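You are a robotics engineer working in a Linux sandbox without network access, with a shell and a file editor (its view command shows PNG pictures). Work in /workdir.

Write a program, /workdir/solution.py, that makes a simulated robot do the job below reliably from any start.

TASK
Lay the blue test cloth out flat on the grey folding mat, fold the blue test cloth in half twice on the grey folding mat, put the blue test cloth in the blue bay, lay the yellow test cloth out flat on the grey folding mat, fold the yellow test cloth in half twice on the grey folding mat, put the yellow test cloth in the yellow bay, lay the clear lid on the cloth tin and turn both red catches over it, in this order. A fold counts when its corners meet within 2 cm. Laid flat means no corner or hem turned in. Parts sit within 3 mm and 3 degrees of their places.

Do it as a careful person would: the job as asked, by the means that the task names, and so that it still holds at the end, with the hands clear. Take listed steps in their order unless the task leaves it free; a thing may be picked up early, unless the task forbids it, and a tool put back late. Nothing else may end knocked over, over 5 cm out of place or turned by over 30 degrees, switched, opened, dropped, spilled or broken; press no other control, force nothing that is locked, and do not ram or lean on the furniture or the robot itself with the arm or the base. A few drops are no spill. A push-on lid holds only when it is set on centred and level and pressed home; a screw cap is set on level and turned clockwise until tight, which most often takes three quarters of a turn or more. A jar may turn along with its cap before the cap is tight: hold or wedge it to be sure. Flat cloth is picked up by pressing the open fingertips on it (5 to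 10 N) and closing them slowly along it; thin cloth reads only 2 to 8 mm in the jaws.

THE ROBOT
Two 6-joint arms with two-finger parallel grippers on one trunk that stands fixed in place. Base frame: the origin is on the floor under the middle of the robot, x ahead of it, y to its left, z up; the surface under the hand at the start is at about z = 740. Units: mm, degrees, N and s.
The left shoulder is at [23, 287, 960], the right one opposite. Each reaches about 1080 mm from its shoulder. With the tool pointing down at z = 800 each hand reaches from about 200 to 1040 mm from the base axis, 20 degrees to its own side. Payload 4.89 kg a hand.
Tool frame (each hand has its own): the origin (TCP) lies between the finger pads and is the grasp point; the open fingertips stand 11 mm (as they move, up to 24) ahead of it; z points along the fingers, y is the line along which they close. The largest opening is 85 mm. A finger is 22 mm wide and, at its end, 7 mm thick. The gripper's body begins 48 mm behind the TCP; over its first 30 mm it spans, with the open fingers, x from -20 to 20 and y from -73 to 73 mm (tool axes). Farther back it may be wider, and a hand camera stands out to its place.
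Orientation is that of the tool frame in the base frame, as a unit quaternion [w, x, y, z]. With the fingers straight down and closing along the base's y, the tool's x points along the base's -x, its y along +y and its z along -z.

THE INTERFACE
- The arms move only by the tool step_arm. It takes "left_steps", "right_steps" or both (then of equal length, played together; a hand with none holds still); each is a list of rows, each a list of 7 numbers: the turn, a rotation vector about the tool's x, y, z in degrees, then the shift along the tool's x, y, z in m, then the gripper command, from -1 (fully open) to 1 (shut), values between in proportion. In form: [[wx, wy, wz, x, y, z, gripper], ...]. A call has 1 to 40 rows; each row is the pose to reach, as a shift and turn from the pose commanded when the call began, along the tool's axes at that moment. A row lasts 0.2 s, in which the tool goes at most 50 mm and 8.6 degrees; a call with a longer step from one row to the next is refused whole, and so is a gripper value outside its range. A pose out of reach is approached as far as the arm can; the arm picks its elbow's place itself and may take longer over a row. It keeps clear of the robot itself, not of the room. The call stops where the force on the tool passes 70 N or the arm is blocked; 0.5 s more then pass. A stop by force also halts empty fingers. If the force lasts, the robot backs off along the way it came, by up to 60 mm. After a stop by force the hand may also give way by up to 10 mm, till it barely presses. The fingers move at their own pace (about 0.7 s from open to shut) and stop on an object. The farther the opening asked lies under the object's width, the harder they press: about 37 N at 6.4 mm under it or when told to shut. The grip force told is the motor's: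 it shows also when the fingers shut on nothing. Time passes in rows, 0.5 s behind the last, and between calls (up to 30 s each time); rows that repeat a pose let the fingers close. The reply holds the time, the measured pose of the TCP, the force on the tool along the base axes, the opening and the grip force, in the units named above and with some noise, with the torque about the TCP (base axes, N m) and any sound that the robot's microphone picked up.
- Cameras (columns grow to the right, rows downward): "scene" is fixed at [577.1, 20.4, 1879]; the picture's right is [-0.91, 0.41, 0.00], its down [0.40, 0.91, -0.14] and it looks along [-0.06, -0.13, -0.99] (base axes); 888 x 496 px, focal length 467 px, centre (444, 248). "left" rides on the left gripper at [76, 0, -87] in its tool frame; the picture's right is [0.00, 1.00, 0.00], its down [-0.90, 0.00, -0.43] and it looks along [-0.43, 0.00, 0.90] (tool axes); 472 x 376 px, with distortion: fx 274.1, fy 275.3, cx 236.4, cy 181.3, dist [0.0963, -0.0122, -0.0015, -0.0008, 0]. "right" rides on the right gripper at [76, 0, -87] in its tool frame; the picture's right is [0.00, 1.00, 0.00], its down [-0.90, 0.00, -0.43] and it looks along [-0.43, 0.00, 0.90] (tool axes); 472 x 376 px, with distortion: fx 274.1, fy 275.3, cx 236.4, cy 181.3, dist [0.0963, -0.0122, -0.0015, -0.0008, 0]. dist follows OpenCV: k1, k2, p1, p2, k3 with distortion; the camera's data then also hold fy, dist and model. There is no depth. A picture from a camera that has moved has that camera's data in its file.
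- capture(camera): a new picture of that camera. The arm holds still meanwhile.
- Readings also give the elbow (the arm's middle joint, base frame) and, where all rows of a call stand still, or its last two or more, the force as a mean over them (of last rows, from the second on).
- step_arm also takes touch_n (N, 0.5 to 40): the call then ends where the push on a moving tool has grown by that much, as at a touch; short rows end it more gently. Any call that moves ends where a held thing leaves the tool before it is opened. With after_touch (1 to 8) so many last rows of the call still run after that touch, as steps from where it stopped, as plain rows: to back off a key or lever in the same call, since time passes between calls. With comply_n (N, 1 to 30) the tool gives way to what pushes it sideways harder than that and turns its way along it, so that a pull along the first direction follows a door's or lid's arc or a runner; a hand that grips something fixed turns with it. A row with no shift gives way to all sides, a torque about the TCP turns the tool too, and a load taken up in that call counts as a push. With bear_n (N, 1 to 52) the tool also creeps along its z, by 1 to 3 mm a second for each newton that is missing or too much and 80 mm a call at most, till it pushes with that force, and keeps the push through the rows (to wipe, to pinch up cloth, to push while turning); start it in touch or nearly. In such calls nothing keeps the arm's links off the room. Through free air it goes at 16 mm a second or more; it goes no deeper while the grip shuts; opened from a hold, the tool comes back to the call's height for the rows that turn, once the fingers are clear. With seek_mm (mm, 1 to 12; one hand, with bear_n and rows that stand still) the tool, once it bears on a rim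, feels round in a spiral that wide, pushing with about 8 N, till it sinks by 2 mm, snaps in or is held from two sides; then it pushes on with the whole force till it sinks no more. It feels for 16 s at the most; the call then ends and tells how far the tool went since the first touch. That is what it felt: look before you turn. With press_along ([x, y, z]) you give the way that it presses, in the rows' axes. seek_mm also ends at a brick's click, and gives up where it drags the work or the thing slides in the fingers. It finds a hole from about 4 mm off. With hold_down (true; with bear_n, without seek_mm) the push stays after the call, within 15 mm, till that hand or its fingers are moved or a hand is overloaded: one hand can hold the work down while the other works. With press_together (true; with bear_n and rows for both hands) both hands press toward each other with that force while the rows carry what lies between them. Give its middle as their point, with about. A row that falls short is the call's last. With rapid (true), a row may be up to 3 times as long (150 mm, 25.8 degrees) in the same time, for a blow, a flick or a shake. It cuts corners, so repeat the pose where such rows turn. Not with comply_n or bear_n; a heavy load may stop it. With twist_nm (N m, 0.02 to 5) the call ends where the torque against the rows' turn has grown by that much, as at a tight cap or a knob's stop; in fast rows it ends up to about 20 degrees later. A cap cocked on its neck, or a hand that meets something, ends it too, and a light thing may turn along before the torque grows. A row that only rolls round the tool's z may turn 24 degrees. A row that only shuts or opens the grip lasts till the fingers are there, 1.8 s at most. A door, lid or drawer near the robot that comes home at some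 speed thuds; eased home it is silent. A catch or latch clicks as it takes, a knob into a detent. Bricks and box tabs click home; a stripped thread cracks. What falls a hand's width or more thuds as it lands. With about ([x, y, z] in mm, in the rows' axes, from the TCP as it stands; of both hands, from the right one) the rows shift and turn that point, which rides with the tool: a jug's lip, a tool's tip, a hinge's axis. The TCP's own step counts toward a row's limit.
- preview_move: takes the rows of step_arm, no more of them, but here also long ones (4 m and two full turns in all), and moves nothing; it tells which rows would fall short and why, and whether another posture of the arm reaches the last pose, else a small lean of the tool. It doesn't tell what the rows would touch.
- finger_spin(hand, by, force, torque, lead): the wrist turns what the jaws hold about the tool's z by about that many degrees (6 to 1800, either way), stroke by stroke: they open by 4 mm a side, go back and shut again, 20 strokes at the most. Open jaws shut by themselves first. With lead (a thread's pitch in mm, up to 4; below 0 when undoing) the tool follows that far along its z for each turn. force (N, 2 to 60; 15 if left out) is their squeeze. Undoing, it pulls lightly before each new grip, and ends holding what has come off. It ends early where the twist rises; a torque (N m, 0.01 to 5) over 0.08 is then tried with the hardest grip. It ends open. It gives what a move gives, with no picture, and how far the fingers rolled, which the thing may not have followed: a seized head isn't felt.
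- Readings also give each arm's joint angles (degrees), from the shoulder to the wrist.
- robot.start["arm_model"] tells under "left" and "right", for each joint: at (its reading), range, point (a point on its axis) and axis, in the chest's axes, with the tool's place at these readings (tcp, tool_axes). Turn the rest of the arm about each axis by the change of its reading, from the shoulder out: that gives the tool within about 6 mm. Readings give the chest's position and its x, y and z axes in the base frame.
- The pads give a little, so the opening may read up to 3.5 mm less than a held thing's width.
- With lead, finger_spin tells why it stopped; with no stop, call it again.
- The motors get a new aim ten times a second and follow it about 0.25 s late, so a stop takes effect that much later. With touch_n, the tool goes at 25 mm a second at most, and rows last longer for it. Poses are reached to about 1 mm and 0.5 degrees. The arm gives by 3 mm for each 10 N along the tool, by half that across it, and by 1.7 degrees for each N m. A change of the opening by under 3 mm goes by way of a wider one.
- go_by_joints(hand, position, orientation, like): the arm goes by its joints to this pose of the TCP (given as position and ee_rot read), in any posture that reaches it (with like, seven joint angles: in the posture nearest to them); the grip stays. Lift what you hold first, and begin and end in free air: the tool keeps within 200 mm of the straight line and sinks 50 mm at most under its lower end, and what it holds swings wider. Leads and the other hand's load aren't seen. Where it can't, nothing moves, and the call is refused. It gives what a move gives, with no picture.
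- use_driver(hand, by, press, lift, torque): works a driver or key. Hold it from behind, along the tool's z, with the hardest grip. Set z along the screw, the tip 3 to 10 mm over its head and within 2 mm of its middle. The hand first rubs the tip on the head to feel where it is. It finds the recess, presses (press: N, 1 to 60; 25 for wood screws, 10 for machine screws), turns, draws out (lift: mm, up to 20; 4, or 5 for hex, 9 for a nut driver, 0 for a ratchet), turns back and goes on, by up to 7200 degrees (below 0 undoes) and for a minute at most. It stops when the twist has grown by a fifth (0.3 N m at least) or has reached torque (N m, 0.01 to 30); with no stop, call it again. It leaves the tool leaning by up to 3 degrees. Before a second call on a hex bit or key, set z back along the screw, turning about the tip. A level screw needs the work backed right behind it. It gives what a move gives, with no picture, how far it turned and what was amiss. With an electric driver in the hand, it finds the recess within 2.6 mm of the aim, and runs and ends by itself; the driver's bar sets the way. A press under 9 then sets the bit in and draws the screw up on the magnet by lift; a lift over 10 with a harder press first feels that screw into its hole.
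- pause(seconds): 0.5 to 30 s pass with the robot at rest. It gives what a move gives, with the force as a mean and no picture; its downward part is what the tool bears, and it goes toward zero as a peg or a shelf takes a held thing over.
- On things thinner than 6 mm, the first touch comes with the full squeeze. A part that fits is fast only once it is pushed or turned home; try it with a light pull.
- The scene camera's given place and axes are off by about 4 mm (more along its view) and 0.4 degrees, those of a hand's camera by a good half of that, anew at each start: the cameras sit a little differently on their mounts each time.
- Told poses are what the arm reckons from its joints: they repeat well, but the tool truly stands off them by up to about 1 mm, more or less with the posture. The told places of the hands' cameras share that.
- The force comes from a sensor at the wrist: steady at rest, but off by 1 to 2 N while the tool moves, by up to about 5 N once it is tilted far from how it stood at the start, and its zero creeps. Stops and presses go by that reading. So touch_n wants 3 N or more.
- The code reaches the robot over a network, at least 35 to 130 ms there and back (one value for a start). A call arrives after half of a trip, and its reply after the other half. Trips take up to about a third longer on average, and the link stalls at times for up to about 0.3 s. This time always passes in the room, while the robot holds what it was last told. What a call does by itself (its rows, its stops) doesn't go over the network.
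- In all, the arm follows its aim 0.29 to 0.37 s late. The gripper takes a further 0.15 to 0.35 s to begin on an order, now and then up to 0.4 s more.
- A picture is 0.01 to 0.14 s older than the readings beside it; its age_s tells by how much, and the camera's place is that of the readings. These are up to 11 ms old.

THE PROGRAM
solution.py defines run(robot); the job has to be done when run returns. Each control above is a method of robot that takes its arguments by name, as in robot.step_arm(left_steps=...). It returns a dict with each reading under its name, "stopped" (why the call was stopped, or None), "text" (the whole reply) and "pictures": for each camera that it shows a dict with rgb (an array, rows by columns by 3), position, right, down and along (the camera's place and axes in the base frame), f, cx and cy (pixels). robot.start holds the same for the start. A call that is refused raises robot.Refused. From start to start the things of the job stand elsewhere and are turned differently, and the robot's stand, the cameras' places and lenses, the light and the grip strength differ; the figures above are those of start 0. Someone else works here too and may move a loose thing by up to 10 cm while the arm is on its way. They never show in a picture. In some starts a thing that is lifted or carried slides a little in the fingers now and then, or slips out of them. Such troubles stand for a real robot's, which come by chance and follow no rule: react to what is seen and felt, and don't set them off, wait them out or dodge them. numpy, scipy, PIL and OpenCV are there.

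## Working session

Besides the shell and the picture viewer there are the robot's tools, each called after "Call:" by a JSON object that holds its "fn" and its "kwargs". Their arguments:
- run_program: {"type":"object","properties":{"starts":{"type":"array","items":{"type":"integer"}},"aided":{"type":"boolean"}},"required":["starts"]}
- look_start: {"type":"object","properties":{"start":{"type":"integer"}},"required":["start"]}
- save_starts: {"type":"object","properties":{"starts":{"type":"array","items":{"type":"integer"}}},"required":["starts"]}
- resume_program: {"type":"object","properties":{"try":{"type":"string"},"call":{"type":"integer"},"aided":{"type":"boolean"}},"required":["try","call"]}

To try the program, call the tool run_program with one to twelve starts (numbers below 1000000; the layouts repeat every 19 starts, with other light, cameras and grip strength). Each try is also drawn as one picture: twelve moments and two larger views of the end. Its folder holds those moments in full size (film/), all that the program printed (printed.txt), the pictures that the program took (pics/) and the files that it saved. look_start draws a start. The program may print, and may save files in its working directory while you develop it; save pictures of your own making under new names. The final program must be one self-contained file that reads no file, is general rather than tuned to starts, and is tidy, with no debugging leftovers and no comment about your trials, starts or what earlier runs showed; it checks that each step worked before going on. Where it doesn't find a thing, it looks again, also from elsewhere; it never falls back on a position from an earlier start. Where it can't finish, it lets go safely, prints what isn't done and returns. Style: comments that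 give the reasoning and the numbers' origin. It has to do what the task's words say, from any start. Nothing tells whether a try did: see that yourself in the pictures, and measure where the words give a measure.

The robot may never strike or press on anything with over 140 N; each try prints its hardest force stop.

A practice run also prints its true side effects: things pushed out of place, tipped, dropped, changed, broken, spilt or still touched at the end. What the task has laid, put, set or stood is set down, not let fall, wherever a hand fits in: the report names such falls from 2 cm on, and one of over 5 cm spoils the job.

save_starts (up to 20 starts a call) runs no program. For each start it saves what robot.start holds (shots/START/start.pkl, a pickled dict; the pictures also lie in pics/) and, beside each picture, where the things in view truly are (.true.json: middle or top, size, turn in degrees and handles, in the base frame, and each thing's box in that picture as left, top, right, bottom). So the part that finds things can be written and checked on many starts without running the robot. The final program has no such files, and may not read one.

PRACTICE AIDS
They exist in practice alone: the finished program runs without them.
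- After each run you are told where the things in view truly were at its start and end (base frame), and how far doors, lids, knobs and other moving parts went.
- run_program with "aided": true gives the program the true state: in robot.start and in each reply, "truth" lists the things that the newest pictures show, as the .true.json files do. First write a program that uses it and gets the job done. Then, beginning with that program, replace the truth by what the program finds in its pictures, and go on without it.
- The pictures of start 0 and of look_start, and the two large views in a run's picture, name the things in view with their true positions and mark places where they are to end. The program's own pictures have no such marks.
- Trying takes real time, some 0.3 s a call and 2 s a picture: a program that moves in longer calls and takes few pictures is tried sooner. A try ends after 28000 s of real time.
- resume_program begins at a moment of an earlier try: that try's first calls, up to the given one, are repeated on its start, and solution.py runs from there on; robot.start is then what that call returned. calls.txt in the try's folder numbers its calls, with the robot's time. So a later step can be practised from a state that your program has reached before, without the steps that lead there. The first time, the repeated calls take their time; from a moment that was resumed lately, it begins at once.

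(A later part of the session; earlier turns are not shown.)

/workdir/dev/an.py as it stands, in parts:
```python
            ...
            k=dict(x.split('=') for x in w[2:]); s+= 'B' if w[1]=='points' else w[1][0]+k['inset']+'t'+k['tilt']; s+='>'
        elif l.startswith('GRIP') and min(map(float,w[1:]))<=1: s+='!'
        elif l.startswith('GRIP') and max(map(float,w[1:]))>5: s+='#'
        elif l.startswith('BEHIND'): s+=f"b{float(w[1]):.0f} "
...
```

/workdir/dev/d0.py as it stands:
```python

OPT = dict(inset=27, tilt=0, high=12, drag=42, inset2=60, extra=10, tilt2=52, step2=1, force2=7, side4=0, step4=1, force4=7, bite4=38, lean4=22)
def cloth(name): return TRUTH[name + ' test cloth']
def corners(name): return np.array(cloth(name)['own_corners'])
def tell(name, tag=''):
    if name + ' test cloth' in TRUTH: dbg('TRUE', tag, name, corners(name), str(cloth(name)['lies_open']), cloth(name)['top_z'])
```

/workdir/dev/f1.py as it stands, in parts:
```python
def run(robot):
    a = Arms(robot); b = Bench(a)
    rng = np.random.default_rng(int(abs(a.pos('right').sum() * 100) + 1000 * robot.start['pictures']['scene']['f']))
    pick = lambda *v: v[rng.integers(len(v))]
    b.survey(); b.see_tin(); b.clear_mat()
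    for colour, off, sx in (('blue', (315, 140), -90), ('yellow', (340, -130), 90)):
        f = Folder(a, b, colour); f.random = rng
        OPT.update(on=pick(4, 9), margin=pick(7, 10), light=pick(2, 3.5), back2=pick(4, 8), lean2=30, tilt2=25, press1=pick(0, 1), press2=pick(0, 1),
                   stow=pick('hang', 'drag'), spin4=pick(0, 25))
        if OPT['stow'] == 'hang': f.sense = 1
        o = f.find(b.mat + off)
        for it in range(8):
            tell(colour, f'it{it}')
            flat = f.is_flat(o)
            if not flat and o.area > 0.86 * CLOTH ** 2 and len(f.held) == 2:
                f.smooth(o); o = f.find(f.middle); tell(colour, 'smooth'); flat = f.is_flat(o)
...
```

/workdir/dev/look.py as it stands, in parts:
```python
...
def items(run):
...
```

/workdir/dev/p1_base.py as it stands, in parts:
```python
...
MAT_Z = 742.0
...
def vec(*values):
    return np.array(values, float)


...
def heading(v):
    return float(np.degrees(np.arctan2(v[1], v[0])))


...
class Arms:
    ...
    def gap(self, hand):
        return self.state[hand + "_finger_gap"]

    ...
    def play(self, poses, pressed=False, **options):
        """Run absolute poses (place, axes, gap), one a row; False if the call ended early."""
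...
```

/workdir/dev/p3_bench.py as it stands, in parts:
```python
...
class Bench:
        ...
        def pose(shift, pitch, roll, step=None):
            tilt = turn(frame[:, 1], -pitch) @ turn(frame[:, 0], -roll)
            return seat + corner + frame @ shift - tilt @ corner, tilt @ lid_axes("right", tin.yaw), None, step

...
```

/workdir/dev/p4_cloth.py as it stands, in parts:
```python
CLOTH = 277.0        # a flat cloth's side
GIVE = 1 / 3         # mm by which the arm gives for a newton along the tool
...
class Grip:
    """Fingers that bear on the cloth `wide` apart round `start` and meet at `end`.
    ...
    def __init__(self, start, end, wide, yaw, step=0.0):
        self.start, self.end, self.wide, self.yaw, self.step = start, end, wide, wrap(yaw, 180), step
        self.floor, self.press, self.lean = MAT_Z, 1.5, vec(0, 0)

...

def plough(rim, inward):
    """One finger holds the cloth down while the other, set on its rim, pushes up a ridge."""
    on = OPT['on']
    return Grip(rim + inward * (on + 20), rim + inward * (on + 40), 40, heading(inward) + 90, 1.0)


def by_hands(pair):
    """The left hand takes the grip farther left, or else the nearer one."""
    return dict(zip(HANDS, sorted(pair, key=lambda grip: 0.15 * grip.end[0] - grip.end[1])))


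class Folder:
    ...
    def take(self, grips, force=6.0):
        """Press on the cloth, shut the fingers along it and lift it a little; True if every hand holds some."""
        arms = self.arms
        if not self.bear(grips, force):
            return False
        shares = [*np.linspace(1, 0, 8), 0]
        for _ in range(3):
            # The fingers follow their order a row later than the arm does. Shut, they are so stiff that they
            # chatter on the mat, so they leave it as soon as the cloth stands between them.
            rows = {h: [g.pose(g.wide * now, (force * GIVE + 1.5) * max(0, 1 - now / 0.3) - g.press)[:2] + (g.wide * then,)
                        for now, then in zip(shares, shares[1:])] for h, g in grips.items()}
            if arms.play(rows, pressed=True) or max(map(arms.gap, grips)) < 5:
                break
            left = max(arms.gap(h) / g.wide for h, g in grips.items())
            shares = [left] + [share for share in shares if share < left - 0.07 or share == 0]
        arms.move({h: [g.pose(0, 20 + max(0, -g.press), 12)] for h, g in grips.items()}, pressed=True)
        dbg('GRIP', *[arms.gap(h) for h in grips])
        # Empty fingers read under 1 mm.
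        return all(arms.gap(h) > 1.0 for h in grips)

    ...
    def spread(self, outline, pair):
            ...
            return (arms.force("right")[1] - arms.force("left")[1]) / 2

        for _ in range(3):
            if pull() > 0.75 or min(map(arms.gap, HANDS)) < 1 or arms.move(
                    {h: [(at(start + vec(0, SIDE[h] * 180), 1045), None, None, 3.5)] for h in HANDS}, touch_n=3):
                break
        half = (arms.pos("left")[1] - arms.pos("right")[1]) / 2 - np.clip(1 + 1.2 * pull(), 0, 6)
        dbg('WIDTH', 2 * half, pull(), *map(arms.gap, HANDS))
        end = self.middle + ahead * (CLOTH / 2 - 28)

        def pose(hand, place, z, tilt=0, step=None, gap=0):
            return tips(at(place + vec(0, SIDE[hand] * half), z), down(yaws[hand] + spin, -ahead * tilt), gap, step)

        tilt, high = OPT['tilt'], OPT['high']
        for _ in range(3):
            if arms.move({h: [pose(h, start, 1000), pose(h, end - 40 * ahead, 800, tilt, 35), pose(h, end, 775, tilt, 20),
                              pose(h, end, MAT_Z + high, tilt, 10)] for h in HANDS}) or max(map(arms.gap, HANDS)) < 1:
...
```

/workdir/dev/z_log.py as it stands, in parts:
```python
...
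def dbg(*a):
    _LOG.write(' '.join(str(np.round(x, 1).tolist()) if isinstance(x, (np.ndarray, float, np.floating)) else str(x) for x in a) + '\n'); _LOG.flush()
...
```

Call:
{"fn": "run_program", "kwargs": {"starts": [0,1,2,3,5,6,7,8,9,10,11,12], "aided": true}}

```text
start 0: the program ran to its end; ended at 165 s after 74 calls; force stops 0; side effects: none; picture: runs/052_start0/film.png
truly, at the start (base frame, mm): blue test cloth middle [859.0, 57.0, 754.0], its own corners [[763.0, 61.0, 741.0], [733.0, 14.0, 741.0], [908.0, -65.0, 764.0], [946.0, 132.0, 745.0]], 40% lying open; grey folding mat top [545.0, -82.0, 742.0], turned -90.0 degrees; blue bay top [500.0, -442.0, 744.0], turned -90.0 degrees; yellow test cloth middle [867.0, -191.0, 761.0], its own corners [[837.0, -119.0, 756.0], [829.0, -224.0, 741.0], [920.0, -296.0, 741.0], [948.0, -167.0, 741.0]], 27% lying open; yellow bay top [680.0, -442.0, 744.0], turned -90.0 degrees; clear tin lid middle [659.0, 292.0, 757.0], turned 89.0 degrees; front turn catch middle [398.0, -438.0, 800.0], turned to -0.0 degrees (shut 0.0, open 90.0); cloth tin middle [590.0, -442.0, 765.0], turned -90.0 degrees; back turn catch middle [782.0, -438.0, 800.0], turned to 0.0 degrees (shut 0.0, open 90.0)
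truly, at the end (base frame, mm): blue test cloth middle [575.0, -88.0, 748.0], its own corners [[495.0, -200.0, 743.0], [655.0, -191.0, 742.0], [656.0, 27.0, 743.0], [433.0, 5.0, 743.0]], 75% lying open; grey folding mat top [545.0, -82.0, 742.0], turned -90.0 degrees; blue bay top [500.0, -442.0, 744.0], turned -90.0 degrees; yellow test cloth middle [869.0, -188.0, 758.0], its own corners [[835.0, -111.0, 742.0], [826.0, -220.0, 741.0], [920.0, -296.0, 741.0], [956.0, -167.0, 741.0]], 29% lying open; yellow bay top [680.0, -442.0, 744.0], turned -90.0 degrees; clear tin lid middle [659.0, 292.0, 757.0], turned 89.0 degrees
truly, parts that move: front turn catch turns from 0 (shut) to 90 (open) degrees: -0 at the start, -0 to -0 on the way, -0 at the end; back turn catch turns from 0 (shut) to 90 (open) degrees: 0 at the start, 0 to 0 on the way, 0 at the end

start 1: the program ran to its end; ended at 182 s after 85 calls; force stops 0; side effects: none; picture: runs/052_start1/film.png
truly, at the start (base frame, mm): blue test cloth middle [909.0, 57.0, 754.0], its own corners [[813.0, 61.0, 741.0], [783.0, 14.0, 741.0], [958.0, -65.0, 764.0], [996.0, 132.0, 745.0]], 40% lying open; grey folding mat top [595.0, -82.0, 742.0], turned -90.0 degrees; blue bay top [550.0, -442.0, 744.0], turned -90.0 degrees; yellow test cloth middle [966.0, -205.0, 757.0], its own corners [[936.0, -159.0, 740.0], [907.0, -245.0, 762.0], [1050.0, -291.0, 741.0], [1028.0, -160.0, 741.0]], 27% lying open; yellow bay top [730.0, -442.0, 744.0], turned -90.0 degrees; clear tin lid middle [609.0, 211.0, 759.0], turned -13.0 degrees; cloth tin middle [640.0, -442.0, 765.0], turned -90.0 degrees; back turn catch middle [832.0, -438.0, 800.0], turned to 0.0 degrees (shut 0.0, open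 90.0); front turn catch middle [448.0, -438.0, 800.0], turned to -0.0 degrees (shut 0.0, open 90.0)
truly, at the end (base frame, mm): blue test cloth middle [639.0, -51.0, 749.0], its own corners [[516.0, -125.0, 743.0], [706.0, -189.0, 746.0], [714.0, 55.0, 744.0], [584.0, 43.0, 742.0]], 66% lying open; grey folding mat top [595.0, -82.0, 742.0], turned -90.0 degrees; blue bay top [550.0, -442.0, 744.0], turned -90.0 degrees; yellow test cloth middle [966.0, -205.0, 757.0], its own corners [[936.0, -159.0, 740.0], [907.0, -245.0, 762.0], [1050.0, -291.0, 741.0], [1028.0, -160.0, 741.0]], 27% lying open; yellow bay top [730.0, -442.0, 744.0], turned -90.0 degrees; clear tin lid middle [601.0, 281.0, 757.0], turned -90.0 degrees
truly, parts that move: back turn catch turns from 0 (shut) to 90 (open) degrees: 0 at the start, 0 to 0 on the way, 0 at the end; front turn catch turns from 0 (shut) to 90 (open) degrees: -0 at the start, -0 to -0 on the way, -0 at the end

start 2: the program ran to its end; ended at 224 s after 95 calls; force stops 0; side effects: none; picture: runs/052_start2/film.png
truly, at the start (base frame, mm): blue test cloth middle [853.0, -5.0, 757.0], its own corners [[763.0, 23.0, 741.0], [775.0, -55.0, 741.0], [885.0, -102.0, 741.0], [982.0, 28.0, 745.0]], 34% lying open; grey folding mat top [495.0, -132.0, 742.0], turned -90.0 degrees; blue bay top [450.0, -492.0, 744.0], turned -90.0 degrees; yellow test cloth middle [783.0, -250.0, 758.0], its own corners [[771.0, -199.0, 740.0], [716.0, -281.0, 741.0], [828.0, -365.0, 741.0], [863.0, -224.0, 741.0]], 28% lying open; yellow bay top [630.0, -492.0, 744.0], turned -90.0 degrees; clear tin lid middle [539.0, 127.0, 759.0], turned 171.0 degrees; back turn catch middle [732.0, -488.0, 800.0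], turned to 0.0 degrees (shut 0.0, open 90.0); cloth tin middle [540.0, -492.0, 765.0], turned -90.0 degrees; front turn catch middle [348.0, -488.0, 800.0], turned to -0.0 degrees (shut 0.0, open 90.0)
truly, at the end (base frame, mm): blue test cloth middle [477.0, -90.0, 745.0], its own corners [[377.0, -155.0, 743.0], [614.0, -148.0, 745.0], [610.0, 20.0, 745.0], [374.0, 28.0, 743.0]], 73% lying open; grey folding mat top [495.0, -132.0, 742.0], turned -90.0 degrees; yellow test cloth middle [783.0, -250.0, 758.0], its own corners [[771.0, -199.0, 740.0], [716.0, -281.0, 741.0], [828.0, -365.0, 741.0], [863.0, -224.0, 741.0]], 28% lying open; yellow bay top [630.0, -492.0, 744.0], turned -90.0 degrees; clear tin lid middle [500.0, 231.0, 757.0], turned 90.0 degrees
truly, parts that move: back turn catch turns from 0 (shut) to 90 (open) degrees: 0 at the start, 0 to 0 on the way, 0 at the end; front turn catch turns from 0 (shut) to 90 (open) degrees: -0 at the start, -0 to -0 on the way, -0 at the end

start 3: the program ran to its end; ended at 196 s after 91 calls; force stops 0; side effects: none; picture: runs/052_start3/film.png
truly, at the start (base frame, mm): blue test cloth middle [908.0, 16.0, 755.0], its own corners [[817.0, 43.0, 741.0], [861.0, -47.0, 741.0], [941.0, -73.0, 741.0], [1033.0, 86.0, 747.0]], 34% lying open; grey folding mat top [595.0, -132.0, 742.0], turned -90.0 degrees; blue bay top [550.0, -492.0, 744.0], turned -90.0 degrees; yellow test cloth middle [892.0, -235.0, 755.0], its own corners [[882.0, -181.0, 740.0], [814.0, -237.0, 752.0], [911.0, -353.0, 741.0], [977.0, -240.0, 741.0]], 28% lying open; yellow bay top [730.0, -492.0, 744.0], turned -90.0 degrees; clear tin lid middle [714.0, 235.0, 757.0], turned -88.0 degrees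; front turn catch middle [448.0, -488.0, 800.0], turned to -0.0 degrees (shut 0.0, open 90.0); cloth tin middle [640.0, -492.0, 765.0], turned -90.0 degrees; back turn catch middle [832.0, -488.0, 800.0], turned to 0.0 degrees (shut 0.0, open 90.0)
truly, at the end (base frame, mm): blue test cloth middle [518.0, -18.0, 753.0], its own corners [[481.0, 24.0, 746.0], [594.0, -83.0, 743.0], [473.0, 22.0, 743.0], [477.0, 2.0, 744.0]], 27% lying open; grey folding mat top [595.0, -132.0, 742.0], turned -90.0 degrees; yellow test cloth middle [892.0, -235.0, 755.0], its own corners [[882.0, -181.0, 740.0], [814.0, -237.0, 752.0], [911.0, -353.0, 741.0], [977.0, -240.0, 741.0]], 28% lying open; yellow bay top [730.0, -492.0, 744.0], turned -90.0 degrees; clear tin lid middle [714.0, 235.0, 757.0], turned -88.0 degrees
truly, parts that move: front turn catch turns from 0 (shut) to 90 (open) degrees: -0 at the start, -0 to -0 on the way, -0 at the end; back turn catch turns from 0 (shut) to 90 (open) degrees: 0 at the start, 0 to 0 on the way, 0 at the end

start 5: the program ran to its end; ended at 186 s after 83 calls; force stops 0; side effects: none; picture: runs/052_start5/film.png
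truly, at the start (base frame, mm): blue test cloth middle [875.0, 34.0, 754.0], its own corners [[784.0, 32.0, 741.0], [775.0, -30.0, 741.0], [936.0, -93.0, 746.0], [994.0, 109.0, 748.0]], 40% lying open; grey folding mat top [545.0, -82.0, 742.0], turned -90.0 degrees; blue bay top [500.0, -442.0, 744.0], turned -90.0 degrees; yellow test cloth middle [836.0, -211.0, 755.0], its own corners [[810.0, -181.0, 741.0], [755.0, -236.0, 756.0], [874.0, -329.0, 741.0], [922.0, -182.0, 741.0]], 32% lying open; yellow bay top [680.0, -442.0, 744.0], turned -90.0 degrees; clear tin lid middle [616.0, 320.0, 757.0], turned -86.0 degrees; back turn catch middle [782.0, -438.0, 800.0], turned to 0.0 degrees (shut 0.0, open 90.0); cloth tin middle [590.0, -442.0, 765.0], turned -90.0 degrees; front turn catch middle [398.0, -438.0, 800.0], turned to -0.0 degrees (shut 0.0, open 90.0)
truly, at the end (base frame, mm): blue test cloth middle [591.0, -98.0, 747.0], its own corners [[441.0, 1.0, 743.0], [639.0, 49.0, 746.0], [613.0, -205.0, 760.0], [534.0, -247.0, 747.0]], 69% lying open; grey folding mat top [545.0, -82.0, 742.0], turned -90.0 degrees; blue bay top [500.0, -442.0, 744.0], turned -90.0 degrees; yellow test cloth middle [836.0, -211.0, 755.0], its own corners [[810.0, -181.0, 741.0], [755.0, -236.0, 756.0], [874.0, -329.0, 741.0], [922.0, -182.0, 741.0]], 32% lying open; yellow bay top [680.0, -442.0, 744.0], turned -90.0 degrees; clear tin lid middle [616.0, 320.0, 757.0], turned -86.0 degrees
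truly, parts that move: back turn catch turns from 0 (shut) to 90 (open) degrees: 0 at the start, 0 to 0 on the way, 0 at the end; front turn catch turns from 0 (shut) to 90 (open) degrees: -0 at the start, -0 to -0 on the way, -0 at the end

start 6: the program ran to its end; ended at 188 s after 88 calls; force stops 0; side effects: none; picture: runs/052_start6/film.png
truly, at the start (base frame, mm): blue test cloth middle [909.0, 57.0, 754.0], its own corners [[813.0, 61.0, 741.0], [783.0, 14.0, 741.0], [958.0, -65.0, 764.0], [996.0, 132.0, 745.0]], 40% lying open; grey folding mat top [595.0, -82.0, 742.0], turned -90.0 degrees; blue bay top [550.0, -442.0, 744.0], turned -90.0 degrees; yellow test cloth middle [979.0, -189.0, 755.0], its own corners [[943.0, -117.0, 746.0], [900.0, -213.0, 747.0], [989.0, -329.0, 741.0], [1083.0, -160.0, 741.0]], 33% lying open; yellow bay top [730.0, -442.0, 744.0], turned -90.0 degrees; clear tin lid middle [573.0, 175.0, 759.0], turned -19.0 degrees; front turn catch middle [448.0, -438.0, 800.0], turned to -0.0 degrees (shut 0.0, open 90.0); cloth tin middle [640.0, -442.0, 765.0], turned -90.0 degrees
truly, at the end (base frame, mm): blue test cloth middle [486.0, -93.0, 751.0], its own corners [[567.0, -66.0, 746.0], [458.0, -217.0, 743.0], [567.0, -118.0, 743.0], [478.0, 75.0, 743.0]], 43% lying open; grey folding mat top [595.0, -82.0, 742.0], turned -90.0 degrees; blue bay top [550.0, -442.0, 744.0], turned -90.0 degrees; yellow test cloth middle [979.0, -189.0, 755.0], its own corners [[943.0, -117.0, 746.0], [900.0, -213.0, 747.0], [989.0, -329.0, 741.0], [1083.0, -160.0, 741.0]], 33% lying open; yellow bay top [730.0, -442.0, 744.0], turned -90.0 degrees; clear tin lid middle [601.0, 282.0, 757.0], turned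 -90.0 degrees
truly, parts that move: front turn catch turns from 0 (shut) to 90 (open) degrees: -0 at the start, -0 to -0 on the way, -0 at the end; back turn catch turns from 0 (shut) to 90 (open) degrees: 0 at the start, 0 to 0 on the way, 0 at the end

start 7: the program ran to its end; ended at 211 s after 92 calls; force stops 2, the hardest at 70 N; side effects: none; picture: runs/052_start7/film.png
truly, at the start (base frame, mm): blue test cloth middle [849.0, 50.0, 756.0], its own corners [[763.0, 72.0, 741.0], [780.0, 2.0, 741.0], [875.0, -48.0, 741.0], [972.0, 54.0, 747.0]], 31% lying open; grey folding mat top [495.0, -82.0, 742.0], turned -90.0 degrees; blue bay top [450.0, -442.0, 744.0], turned -90.0 degrees; yellow test cloth middle [864.0, -249.0, 758.0], its own corners [[855.0, -185.0, 740.0], [789.0, -264.0, 754.0], [903.0, -365.0, 741.0], [942.0, -220.0, 741.0]], 30% lying open; yellow bay top [630.0, -442.0, 744.0], turned -90.0 degrees; clear tin lid middle [509.0, 184.0, 759.0], turned -165.0 degrees; back turn catch middle [732.0, -438.0, 800.0], turned to 0.0 degrees (shut 0.0, open 90.0); cloth tin middle [540.0, -442.0, 765.0], turned -90.0 degrees; front turn catch middle [348.0, -438.0, 800.0], turned to -0.0 degrees (shut 0.0, open 90.0)
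truly, at the end (base frame, mm): blue test cloth middle [426.0, -98.0, 746.0], its own corners [[449.0, -202.0, 743.0], [496.0, -230.0, 742.0], [544.0, 5.0, 746.0], [406.0, 58.0, 756.0]], 62% lying open; grey folding mat top [495.0, -82.0, 742.0], turned -90.0 degrees; blue bay top [450.0, -442.0, 744.0], turned -90.0 degrees; yellow test cloth middle [864.0, -249.0, 758.0], its own corners [[855.0, -185.0, 740.0], [789.0, -264.0, 754.0], [903.0, -365.0, 741.0], [942.0, -220.0, 741.0]], 30% lying open; yellow bay top [630.0, -442.0, 744.0], turned -90.0 degrees; clear tin lid middle [497.0, 283.0, 757.0], turned -90.0 degrees
truly, parts that move: back turn catch turns from 0 (shut) to 90 (open) degrees: 0 at the start, 0 to 0 on the way, 0 at the end; front turn catch turns from 0 (shut) to 90 (open) degrees: -0 at the start, -0 to -0 on the way, -0 at the end

start 8: the program ran to its end; ended at 215 s after 94 calls; force stops 1, the hardest at 70 N; side effects: none; picture: runs/052_start8/film.png
truly, at the start (base frame, mm): blue test cloth middle [822.0, 58.0, 754.0], its own corners [[733.0, 81.0, 741.0], [737.0, 16.0, 741.0], [808.0, -43.0, 741.0], [962.0, 76.0, 746.0]], 37% lying open; grey folding mat top [445.0, -82.0, 742.0], turned -90.0 degrees; blue bay top [400.0, -442.0, 744.0], turned -90.0 degrees; yellow test cloth middle [778.0, -223.0, 755.0], its own corners [[753.0, -172.0, 741.0], [705.0, -252.0, 755.0], [823.0, -334.0, 741.0], [899.0, -208.0, 741.0]], 33% lying open; yellow bay top [580.0, -442.0, 744.0], turned -90.0 degrees; clear tin lid middle [424.0, 197.0, 759.0], turned 175.0 degrees; back turn catch middle [682.0, -438.0, 800.0], turned to 0.0 degrees (shut 0.0, open 90.0); cloth tin middle [490.0, -442.0, 765.0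], turned -90.0 degrees; front turn catch middle [298.0, -438.0, 800.0], turned to -0.0 degrees (shut 0.0, open 90.0)
truly, at the end (base frame, mm): blue test cloth middle [428.0, -151.0, 751.0], its own corners [[339.0, -175.0, 757.0], [553.0, -161.0, 743.0], [422.0, -39.0, 743.0], [297.0, -151.0, 743.0]], 45% lying open; grey folding mat top [445.0, -82.0, 742.0], turned -90.0 degrees; blue bay top [400.0, -442.0, 744.0], turned -90.0 degrees; yellow test cloth middle [778.0, -223.0, 755.0], its own corners [[753.0, -172.0, 741.0], [705.0, -252.0, 755.0], [823.0, -334.0, 741.0], [899.0, -208.0, 741.0]], 33% lying open; yellow bay top [580.0, -442.0, 744.0], turned -90.0 degrees; clear tin lid middle [451.0, 284.0, 757.0], turned 90.0 degrees
truly, parts that move: back turn catch turns from 0 (shut) to 90 (open) degrees: 0 at the start, 0 to 0 on the way, 0 at the end; front turn catch turns from 0 (shut) to 90 (open) degrees: -0 at the start, -0 to -0 on the way, -0 at the end

start 9: the program ran to its end; ended at 171 s after 78 calls; force stops 2, the hardest at 70 N; side effects: none; picture: runs/052_start9/film.png
truly, at the start (base frame, mm): blue test cloth middle [772.0, -14.0, 756.0], its own corners [[679.0, 9.0, 741.0], [704.0, -57.0, 741.0], [792.0, -111.0, 741.0], [906.0, 26.0, 747.0]], 38% lying open; grey folding mat top [445.0, -132.0, 742.0], turned -90.0 degrees; blue bay top [400.0, -492.0, 744.0], turned -90.0 degrees; yellow test cloth middle [795.0, -276.0, 756.0], its own corners [[775.0, -221.0, 741.0], [724.0, -292.0, 762.0], [822.0, -392.0, 743.0], [876.0, -258.0, 741.0]], 30% lying open; yellow bay top [580.0, -492.0, 744.0], turned -90.0 degrees; clear tin lid middle [555.0, 242.0, 757.0], turned -89.0 degrees; back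 turn catch middle [682.0, -488.0, 800.0], turned to 0.0 degrees (shut 0.0, open 90.0); cloth tin middle [490.0, -492.0, 765.0], turned -90.0 degrees; front turn catch middle [298.0, -488.0, 800.0], turned to -0.0 degrees (shut 0.0, open 90.0)
truly, at the end (base frame, mm): blue test cloth middle [384.0, -80.0, 751.0], its own corners [[510.0, 33.0, 743.0], [300.0, 14.0, 749.0], [303.0, -131.0, 745.0], [444.0, -170.0, 743.0]], 57% lying open; grey folding mat top [445.0, -132.0, 742.0], turned -90.0 degrees; blue bay top [400.0, -492.0, 744.0], turned -90.0 degrees; yellow test cloth middle [795.0, -276.0, 756.0], its own corners [[775.0, -221.0, 741.0], [724.0, -292.0, 762.0], [822.0, -392.0, 743.0], [876.0, -258.0, 741.0]], 30% lying open; yellow bay top [580.0, -492.0, 744.0], turned -90.0 degrees; clear tin lid middle [555.0, 242.0, 757.0], turned -89.0 degrees
truly, parts that move: back turn catch turns from 0 (shut) to 90 (open) degrees: 0 at the start, 0 to 0 on the way, 0 at the end; front turn catch turns from 0 (shut) to 90 (open) degrees: -0 at the start, -0 to -0 on the way, -0 at the end

start 10: the program ran to its end; ended at 182 s after 86 calls; force stops 0; side effects: none; picture: runs/052_start10/film.png
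truly, at the start (base frame, mm): blue test cloth middle [809.0, 7.0, 754.0], its own corners [[713.0, 11.0, 741.0], [683.0, -36.0, 741.0], [858.0, -115.0, 764.0], [896.0, 82.0, 745.0]], 40% lying open; grey folding mat top [495.0, -132.0, 742.0], turned -90.0 degrees; blue bay top [450.0, -492.0, 744.0], turned -90.0 degrees; yellow test cloth middle [851.0, -303.0, 755.0], its own corners [[837.0, -253.0, 740.0], [784.0, -328.0, 752.0], [892.0, -421.0, 741.0], [931.0, -278.0, 741.0]], 28% lying open; yellow bay top [630.0, -492.0, 744.0], turned -90.0 degrees; clear tin lid middle [507.0, 126.0, 759.0], turned -166.0 degrees; cloth tin middle [540.0, -492.0, 765.0], turned -90.0 degrees; back turn catch middle [732.0, -488.0, 800.0], turned to 0.0 degrees (shut 0.0, open 90.0); front turn catch middle [348.0, -488.0, 800.0], turned to -0.0 degrees (shut 0.0, open 90.0)
truly, at the end (base frame, mm): blue test cloth middle [511.0, -82.0, 746.0], its own corners [[385.0, 44.0, 743.0], [419.0, -204.0, 743.0], [630.0, -165.0, 743.0], [599.0, 45.0, 743.0]], 81% lying open; grey folding mat top [495.0, -132.0, 742.0], turned -90.0 degrees; blue bay top [450.0, -492.0, 744.0], turned -90.0 degrees; yellow test cloth middle [851.0, -303.0, 755.0], its own corners [[837.0, -253.0, 740.0], [784.0, -328.0, 752.0], [892.0, -421.0, 741.0], [931.0, -278.0, 741.0]], 28% lying open; yellow bay top [630.0, -492.0, 744.0], turned -90.0 degrees; clear tin lid middle [497.0, 232.0, 757.0], turned -90.0 degrees
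truly, parts that move: back turn catch turns from 0 (shut) to 90 (open) degrees: 0 at the start, 0 to 0 on the way, 0 at the end; front turn catch turns from 0 (shut) to 90 (open) degrees: -0 at the start, -0 to -0 on the way, -0 at the end

start 11: the program ran to its end; ended at 158 s after 75 calls; force stops 0; side effects: none; picture: runs/052_start11/film.png
truly, at the start (base frame, mm): blue test cloth middle [909.0, 57.0, 754.0], its own corners [[813.0, 61.0, 741.0], [783.0, 14.0, 741.0], [958.0, -65.0, 764.0], [996.0, 132.0, 745.0]], 40% lying open; grey folding mat top [595.0, -82.0, 742.0], turned -90.0 degrees; blue bay top [550.0, -442.0, 744.0], turned -90.0 degrees; yellow test cloth middle [959.0, -198.0, 755.0], its own corners [[952.0, -151.0, 741.0], [881.0, -191.0, 759.0], [962.0, -324.0, 741.0], [1038.0, -199.0, 741.0]], 27% lying open; yellow bay top [730.0, -442.0, 744.0], turned -90.0 degrees; clear tin lid middle [708.0, 286.0, 757.0], turned 98.0 degrees; cloth tin middle [640.0, -442.0, 765.0], turned -90.0 degrees; front turn catch middle [448.0, -438.0, 800.0], turned to -0.0 degrees (shut 0.0, open 90.0); back turn catch middle [832.0, -438.0, 800.0], turned to 0.0 degrees (shut 0.0, open 90.0)
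truly, at the end (base frame, mm): blue test cloth middle [618.0, -75.0, 748.0], its own corners [[531.0, -190.0, 743.0], [688.0, -190.0, 743.0], [729.0, 21.0, 743.0], [545.0, 47.0, 746.0]], 72% lying open; grey folding mat top [595.0, -82.0, 742.0], turned -90.0 degrees; blue bay top [550.0, -442.0, 744.0], turned -90.0 degrees; yellow test cloth middle [959.0, -198.0, 755.0], its own corners [[952.0, -151.0, 741.0], [881.0, -191.0, 759.0], [962.0, -324.0, 741.0], [1038.0, -199.0, 741.0]], 27% lying open; yellow bay top [730.0, -442.0, 744.0], turned -90.0 degrees; clear tin lid middle [708.0, 286.0, 757.0], turned 98.0 degrees
truly, parts that move: front turn catch turns from 0 (shut) to 90 (open) degrees: -0 at the start, -0 to -0 on the way, -0 at the end; back turn catch turns from 0 (shut) to 90 (open) degrees: 0 at the start, 0 to 0 on the way, 0 at the end

start 12: the program ran to its end; ended at 208 s after 95 calls; force stops 0; side effects: none; picture: runs/052_start12/film.png
truly, at the start (base frame, mm): blue test cloth middle [847.0, -9.0, 757.0], its own corners [[756.0, -13.0, 741.0], [760.0, -91.0, 741.0], [868.0, -118.0, 743.0], [964.0, 81.0, 743.0]], 40% lying open; grey folding mat top [495.0, -182.0, 742.0], turned -90.0 degrees; blue bay top [450.0, -542.0, 744.0], turned -90.0 degrees; yellow test cloth middle [796.0, -295.0, 756.0], its own corners [[789.0, -234.0, 740.0], [718.0, -294.0, 756.0], [820.0, -417.0, 741.0], [882.0, -293.0, 741.0]], 28% lying open; yellow bay top [630.0, -542.0, 744.0], turned -90.0 degrees; clear tin lid middle [527.0, 79.0, 759.0], turned 161.0 degrees; front turn catch middle [348.0, -538.0, 800.0], turned to -0.0 degrees (shut 0.0, open 90.0); cloth tin middle [540.0, -542.0, 765.0], turned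 -90.0 degrees; back turn catch middle [732.0, -538.0, 800.0], turned to 0.0 degrees (shut 0.0, open 90.0)
truly, at the end (base frame, mm): blue test cloth middle [447.0, -113.0, 751.0], its own corners [[519.0, -217.0, 742.0], [577.0, 7.0, 743.0], [358.0, -3.0, 744.0], [368.0, -200.0, 743.0]], 66% lying open; grey folding mat top [495.0, -182.0, 742.0], turned -90.0 degrees; yellow test cloth middle [795.0, -295.0, 755.0], its own corners [[789.0, -234.0, 740.0], [717.0, -293.0, 752.0], [820.0, -417.0, 741.0], [882.0, -293.0, 741.0]], 28% lying open; yellow bay top [630.0, -542.0, 744.0], turned -90.0 degrees; clear tin lid middle [502.0, 183.0, 757.0], turned 90.0 degrees
truly, parts that move: front turn catch turns from 0 (shut) to 90 (open) degrees: -0 at the start, -0 to -0 on the way, -0 at the end; back turn catch turns from 0 (shut) to 90 (open) degrees: 0 at the start, 0 to 0 on the way, 0 at the end
```

```bash
cd /workdir/dev; python3 an.py 052 on margin light back2 stow spin4
```

```text
0b 52 B>!49 B>78 B>!79 B>!77 B>!77 B>!75 
1b 47 B>!43 h27t-12>(slip)!43 B>76 B>!72 B>!70 B>(slip)!66 
2b 51 B>81 B>(slip)!75 B>68 B>(slip)!64 B>72 B>73 
3b 44 B>(reach)57 B>51 B>(slip)!47 B>!47 h27t0>42 B>(slip)27 
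5b 39 B>!38 B>51 B>58 B>40 B>73 h27t-12>(slip)!69 
6b 52 B>!48 B>!41 B>48 B>52 B>!47 B>!43 
7b 55 B>65 B>(slip)!60 B>!57 B>!55 B>47 h27t-12>(stop)(stop)62 
8b 56 B>76 B>83 q27t0>(stop)!76 B>80 B>47 B>(slip)!45 
9b 50 B>(stop)!47 B>!47 B>(stop)!47 B>59 B>!54 B>57 
10b 54 B>!52 B>86 q27t0>(slip)!87 q27t-12>!86 q27t-12>!85 q27t-12>(slip)!81 
11b 51 B>!48 B>88 q27t-12>(slip)!87 q27t0>(slip)!84 q27t0>(slip)!79 B>(slip)!72 
12b #51 B>42 B>53 B>(slip)!48 B>(slip)!44 B>!41 B>66 
```

```bash
cd /workdir/dev; grep -h MOUNT ../runs/052*/log.txt | cut -c1-150; for s in 0 10 11 9; do echo == $s; grep -E "FELT|GRIP|STOP|CHOICE" ../runs/052_start$s/log.txt | cut -c1-210 | sed -e 's/inset2.*lean4=22//' -e 's/margin.*//' | head -40; done
```

```text
MOUNT [-0.41, -1.96, 5.49, -0.06, 0.2, 0.15] [-0.4, 2.18, 0.57, 0.22, -0.14, 0.1] [73, 70, 56, 89, 49]
MOUNT [1.66, 1.04, -0.41, 0.01, -0.1, 0.04] [0.78, -3.25, -0.29, 0.08, -0.09, -0.06] [72, 69, 54, 87, 47]
MOUNT [0.47, 3.81, 3.79, 0.01, -0.1, 0.06] [-0.08, -0.43, 4.34, 0.22, 0.02, -0.08] [71, 70, 54, 87, 46]
MOUNT [-0.41, -1.43, 1.55, 0.17, 0.0, 0.3] [-0.98, 1.04, 1.07, 0.12, 0.02, -0.0] [71, 70, 56, 89, 50]
MOUNT [1.17, 2.17, -1.21, -0.21, -0.12, -0.02] [0.18, 0.05, -0.36, 0.15, -0.11, -0.12] [70, 71, 55, 86, 47]
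MOUNT [1.69, 0.82, 1.99, -0.01, -0.0, -0.12] [0.85, -0.24, 2.94, 0.16, 0.07, 0.09] [71, 69, 55, 87, 46]
MOUNT [0.83, 0.87, -0.02, 0.03, -0.01, 0.17] [1.18, -0.29, 0.13, 0.11, -0.29, -0.03] [72, 70, 54, 89, 49]
MOUNT [0.46, -0.1, 0.9, -0.41, 0.16, 0.04] [-1.9, -1.81, -1.09, 0.08, 0.03, 0.02] [73, 70, 54, 89, 49]
MOUNT [1.16, 3.46, 2.76, -0.19, 0.33, -0.0] [-0.02, 1.4, 1.57, 0.04, -0.03, 0.15] [71, 70, 54, 87, 47]
MOUNT [2.82, 3.89, 3.31, 0.11, 0.02, 0.15] [-1.48, 0.19, -1.39, 0.06, 0.17, 0.01] [71, 70, 55, 87, 46]
MOUNT [0.58, -1.2, -2.09, -0.04, -0.06, -0.12] [-0.16, -1.92, 1.37, 0.21, -0.09, 0.07] [71, 69, 56, 88, 47]
MOUNT [2.12, 4.53, -1.71, 0.05, 0.01, 0.17] [-1.15, -1.4, 3.67, 0.26, -0.1, 0.15] [72, 68, 55, 89, 49]
== 0
FELT 4.0
GRIP 2.3
CHOICE points inset=27 tilt=0 high=12 drag=42  on=4 
FELT 3.8 5.0
GRIP 0.0 2.0
CHOICE points inset=27 tilt=0 high=12 drag=42  on=4 
FELT 4.2 3.1
GRIP 1.6 2.3
[42 179s t=84.2] step_arm 30 {'touch_n': 3} l:[355.0, 15.9, 1046.2] F[0.5, -1.6, 0.0] T[-0.07, 0.07] g1.6/36.9 r:[355.5, -175.1, 1045.5] F[-0.7, 2.0, 0.4] T[0.01, -0.06] g2.3/36.7 STOP stopped in row 8 (left ha
CHOICE points inset=27 tilt=-12 high=9 drag=42  on=4 
FELT 5.8 5.2
GRIP 1.6 0.0
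CHOICE points inset=27 tilt=0 high=12 drag=42  on=4 
FELT 2.5 5.9
GRIP 2.0 0.0
CHOICE points inset=27 tilt=-12 high=9 drag=42  on=4 
FELT 4.1 3.7
GRIP 2.0 0.0
CHOICE points inset=27 tilt=-12 high=9 drag=42  on=4 
FELT 5.0 5.6
GRIP 2.3 0.0
== 10
[26 53s t=45.5] step_arm 8 {'touch_n': 5} l:[501.1, 232.1, 774.3] F[-0.5, 1.3, -2.6] T[-0.18, -0.07] g17.9/31.6 STOP stopped in row 7 (left hand): the force on the tool changed by as much
FELT 6.1
GRIP 2.0
CHOICE points inset=27 tilt=-12 high=9 drag=42  on=4 
FELT 4.7 6.0
GRIP 0.0 2.7
CHOICE points inset=27 tilt=0 high=12 drag=42  on=4 
FELT 7.9 4.6
GRIP 2.3 1.6
[53 204s t=105.2] step_arm 29 {'touch_n': 3} l:[305.8, 13.2, 1044.6] F[0.2, 0.1, 0.4] T[-0.19, 0.01] g2.3/29.7 r:[305.6, -173.8, 1044.5] F[-0.5, 1.1, 0.3] T[-0.02, -0.05] g1.6/31.7 STOP stopped in row 6 (right 
[54 208s t=106.2] step_arm 25 {'touch_n': 3} l:[305.7, 13.9, 1044.6] F[0.6, -1.4, -0.2] T[-0.2, 0.05] g2.3/30.4 r:[306.0, -174.8, 1044.6] F[-0.7, 2.8, 0.1] T[-0.01, -0.05] g1.6/31.2 STOP stopped in row 3 (left 
CHOICE quad inset=27 tilt=0 high=12 drag=42  on=4 
FELT 5.8 6.1
[62 268s t=129.2] step_arm 2  l:[419.1, 32.0, 768.1] F[-0.5, 1.1, 0.7] T[-0.16, -0.04] g0.0/7.1 r:[428.5, -191.3, 769.0] F[-0.5, 0.3, 0.7] T[-0.05, -0.06] g0.0/24.3 STOP stopped in row 1 (left hand): the held t
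GRIP 0.0 0.0
CHOICE quad inset=27 tilt=-12 high=9 drag=42  on=4 
FELT 5.4 7.1
GRIP 0.0 0.0
CHOICE quad inset=27 tilt=-12 high=9 drag=42  on=4 
FELT 7.6 5.3
GRIP 0.0 0.0
CHOICE quad inset=27 tilt=-12 high=9 drag=42  on=4 
FELT 5.7 6.0
[82 351s t=174.7] step_arm 8  l:[426.8, 33.3, 768.0] F[0.5, 0.7, 0.8] T[-0.09, 0.06] g0.0/16.9 r:[431.8, -195.3, 768.5] F[-0.6, 0.4, 0.6] T[-0.02, -0.09] g2.0/31.7 STOP stopped in row 8 (left hand): the held th
GRIP 0.0 2.0
== 11
FELT 5.2
GRIP 2.2
CHOICE points inset=27 tilt=-12 high=9 drag=42  on=9 
FELT 2.8 5.1
GRIP 0.7 1.9
CHOICE points inset=27 tilt=0 high=12 drag=42  on=9 
FELT 4.2 4.0
GRIP 1.5 1.9
[42 188s t=83.8] step_arm 32 {'touch_n': 3} l:[402.5, 5.5, 1044.5] F[0.2, -1.9, -0.2] T[-0.1, 0.01] g1.5/34.0 r:[404.1, -164.0, 1046.1] F[-0.2, 1.4, -0.2] T[0.16, -0.02] g1.9/33.7 STOP stopped in row 7 (left ha
CHOICE quad inset=27 tilt=-12 high=9 drag=42  on=9 
FELT 3.5 7.4
[49 239s t=102.0] step_arm 8  l:[536.5, 52.1, 767.0] F[0.2, 0.2, -0.2] T[-0.04, 0.02] g0.0/28.1 r:[515.4, -184.3, 769.3] F[0.7, -0.6, -0.9] T[0.06, 0.1] g0.0/24.1 STOP stopped in row 8 (left hand): the held thi
GRIP 0.0 0.0
CHOICE quad inset=27 tilt=0 high=12 drag=42  on=9 
FELT 3.4 7.3
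[56 266s t=117.4] step_arm 8  l:[535.5, 49.4, 767.0] F[1.1, -0.5, 1.5] T[0.03, -0.04] g3.7/0.0 r:[508.5, -189.0, 767.8] F[1.2, -0.9, 2.9] T[0.01, 0.09] g7.8/0.1 STOP stopped in row 6 (right hand): the held thin
GRIP 0.0 0.0
CHOICE quad inset=27 tilt=0 high=12 drag=42  on=9 
FELT 3.5 6.3
[64 296s t=133.1] step_arm 8  l:[552.2, 42.7, 766.6] F[-0.4, 0.1, 0.3] T[0.01, -0.01] g0.0/27.2 r:[514.5, -191.4, 768.4] F[1.4, -1.0, 1.3] T[0.11, 0.13] g1.9/34.2 STOP stopped in row 7 (left hand): the held thi
GRIP 0.0 1.9
CHOICE points inset=27 tilt=0 high=12 drag=42  on=9 
FELT 3.7 5.4
[71 329s t=149.8] step_arm 8  l:[554.2, 23.4, 767.1] F[-0.2, 0.1, 0.1] T[-0.02, -0.02] g0.0/27.6 r:[536.6, -165.4, 768.6] F[0.3, -0.8, -0.4] T[0.08, 0.05] g1.9/30.7 STOP stopped in row 8 (left hand): the held t
GRIP 0.0 1.9
== 9
FELT 4.7
GRIP 1.4
CHOICE points inset=27 tilt=0 high=12 drag=42  on=9 
FELT 7.3 8.1
[32 122s t=62.5] step_arm 8  l:[426.8, -32.9, 768.7] F[-0.6, 0.3, 0.6] T[-0.01, -0.17] g2.9/1.1 r:[417.7, -224.7, 767.6] F[0.0, -0.1, 0.5] T[0.04, -0.01] g0.0/2.7 STOP stopped in row 7 (right hand): the force o
GRIP 2.2 0.0
CHOICE points inset=27 tilt=0 high=12 drag=42  on=9 
FELT 7.7 5.4
GRIP 2.5 0.0
CHOICE points inset=27 tilt=-12 high=9 drag=42  on=9 
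FELT 5.2 6.6
[46 206s t=95.8] step_arm 8  l:[433.0, -55.9, 768.6] F[-0.6, -1.0, 0.5] T[-0.1, -0.17] g5.8/5.1 r:[426.6, -219.2, 767.0] F[2.0, -0.1, 9.9] T[0.0, 0.12] g0.0/17.2 STOP stopped in row 8 (right hand): the force on
GRIP 2.9 0.0
CHOICE points inset=27 tilt=-12 high=9 drag=42  on=9 
FELT 4.8 3.8
GRIP 2.5 2.2
[57 298s t=119.6] step_arm 30 {'touch_n': 3} l:[635.4, 15.1, 1045.9] F[0.0, -2.3, -1.2] T[0.0, -0.03] g2.9/20.9 r:[635.4, -175.2, 1044.8] F[0.2, 2.0, 0.3] T[0.04, 0.06] g2.2/20.8 STOP stopped in row 8 (left han
CHOICE points inset=27 tilt=-12 high=9 drag=42  on=9 
FELT 5.9 5.1
GRIP 0.0 2.2
CHOICE points inset=27 tilt=0 high=12 drag=42  on=9 
FELT 7.8 4.6
GRIP 3.2 2.5
[74 441s t=160.0] step_arm 34 {'touch_n': 3} l:[636.1, 4.9, 1045.4] F[0.4, -1.3, -0.9] T[-0.16, 0.05] g3.2/21.0 r:[635.3, -163.8, 1045.0] F[0.5, 1.7, 0.2] T[0.09, 0.09] g2.5/20.6 STOP stopped in row 8 (left han
```

```bash
cd /workdir/dev; python3 - <<'E'
s=open('p4_cloth.py').read()
a=s.index('def plough('); b=s.index('def by_hands')
s=s[:a]+'''def plough(rim, inward):
    """One finger holds the cloth down while the other, set on its rim, pushes up a ridge."""
    if OPT['style'] == 'plough' or OPT.get('missed'):
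        return Grip(rim + inward * 13, rim + inward * 38, 50, heading(inward) + 90, 1.5)
    grip = Grip(rim + inward * (4 + 22), rim + inward * (4 + 44), 44, heading(inward) + 90, 1.0)
    grip.nip = True
    return grip


'''+s[b:]
s=s.replace("self.floor, self.press, self.lean = MAT_Z, 1.5, vec(0, 0)","self.floor, self.press, self.lean, self.nip = MAT_Z, 1.5, vec(0, 0), False")
s=s.replace('''        shares = [*np.linspace(1, 0, 8), 0]
        for _ in range(3):''','''        shares = [*np.linspace(1, 0, 8), 0]
        nip = any(g.nip for g in grips.values())
        if nip and OPT['style'] == 'one':
            shares = [*np.linspace(1, 0, 8), 0, 0]
            arms.play({h: [g.pose(g.wide * now, force * GIVE * 0.65 * max(0, 1 - 4 * now) - g.press)[:2] + (g.wide * then,)
                           for now, then in zip(shares, shares[1:])] for h, g in grips.items()}, pressed=True)
        elif nip:
            shares = [*np.linspace(1, 0.14, 7), 0.14]
            arms.play({h: [g.pose(g.wide * now, -g.press)[:2] + (g.wide * then,) for now, then in zip(shares, shares[1:])] for h, g in grips.items()}, pressed=True)
            arms.play({h: [g.pose(0, force * GIVE * 0.8 - g.press)[:3]] * 2 for h, g in grips.items()}, pressed=True)
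        for _ in range(0 if nip else 3):''')
s=s.replace('''        dbg('GRIP', *[arms.gap(h) for h in grips])
        # Empty''','''        dbg('GRIP', *[arms.gap(h) for h in grips], 'nip' if nip else '')
        OPT['missed'] = nip and not all(arms.gap(h) > 1.0 for h in grips)
        # Empty''')
s=s.replace("end = self.middle + ahead * (CLOTH / 2 - 28)","end = self.middle + ahead * (CLOTH / 2 - (30 if pair[0].nip else 22))")
open('p4_cloth.py','w').write(s)
s=open('an.py').read()
s=s.replace("elif l.startswith('GRIP') and min(map(float,w[1:]))<=1: s+='!'\n        elif l.startswith('GRIP') and max(map(float,w[1:]))>5: s+='#'",
"elif l.startswith('GRIP'):\n            g=[float(x) for x in w[1:3] if x[0] in '-0123456789']; s+=('n' if 'nip' in w else '')+('!' if min(g)<=1 else '#' if max(g)>5.5 else '')+(f'e{float(w[-1]):.0f} ' if 'edge' in w else '')")
open('an.py','w').write(s)
E
sed -i "s/OPT.update(on=pick(4, 9), /OPT.update(missed=0, style=pick('one', 'two', 'one', 'two', 'plough'), /" f1.py; ./mk.sh p1_base.py p2_see.py p3_bench.py p4_cloth.py d0.py f1.py
```

```text
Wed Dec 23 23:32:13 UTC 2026
```

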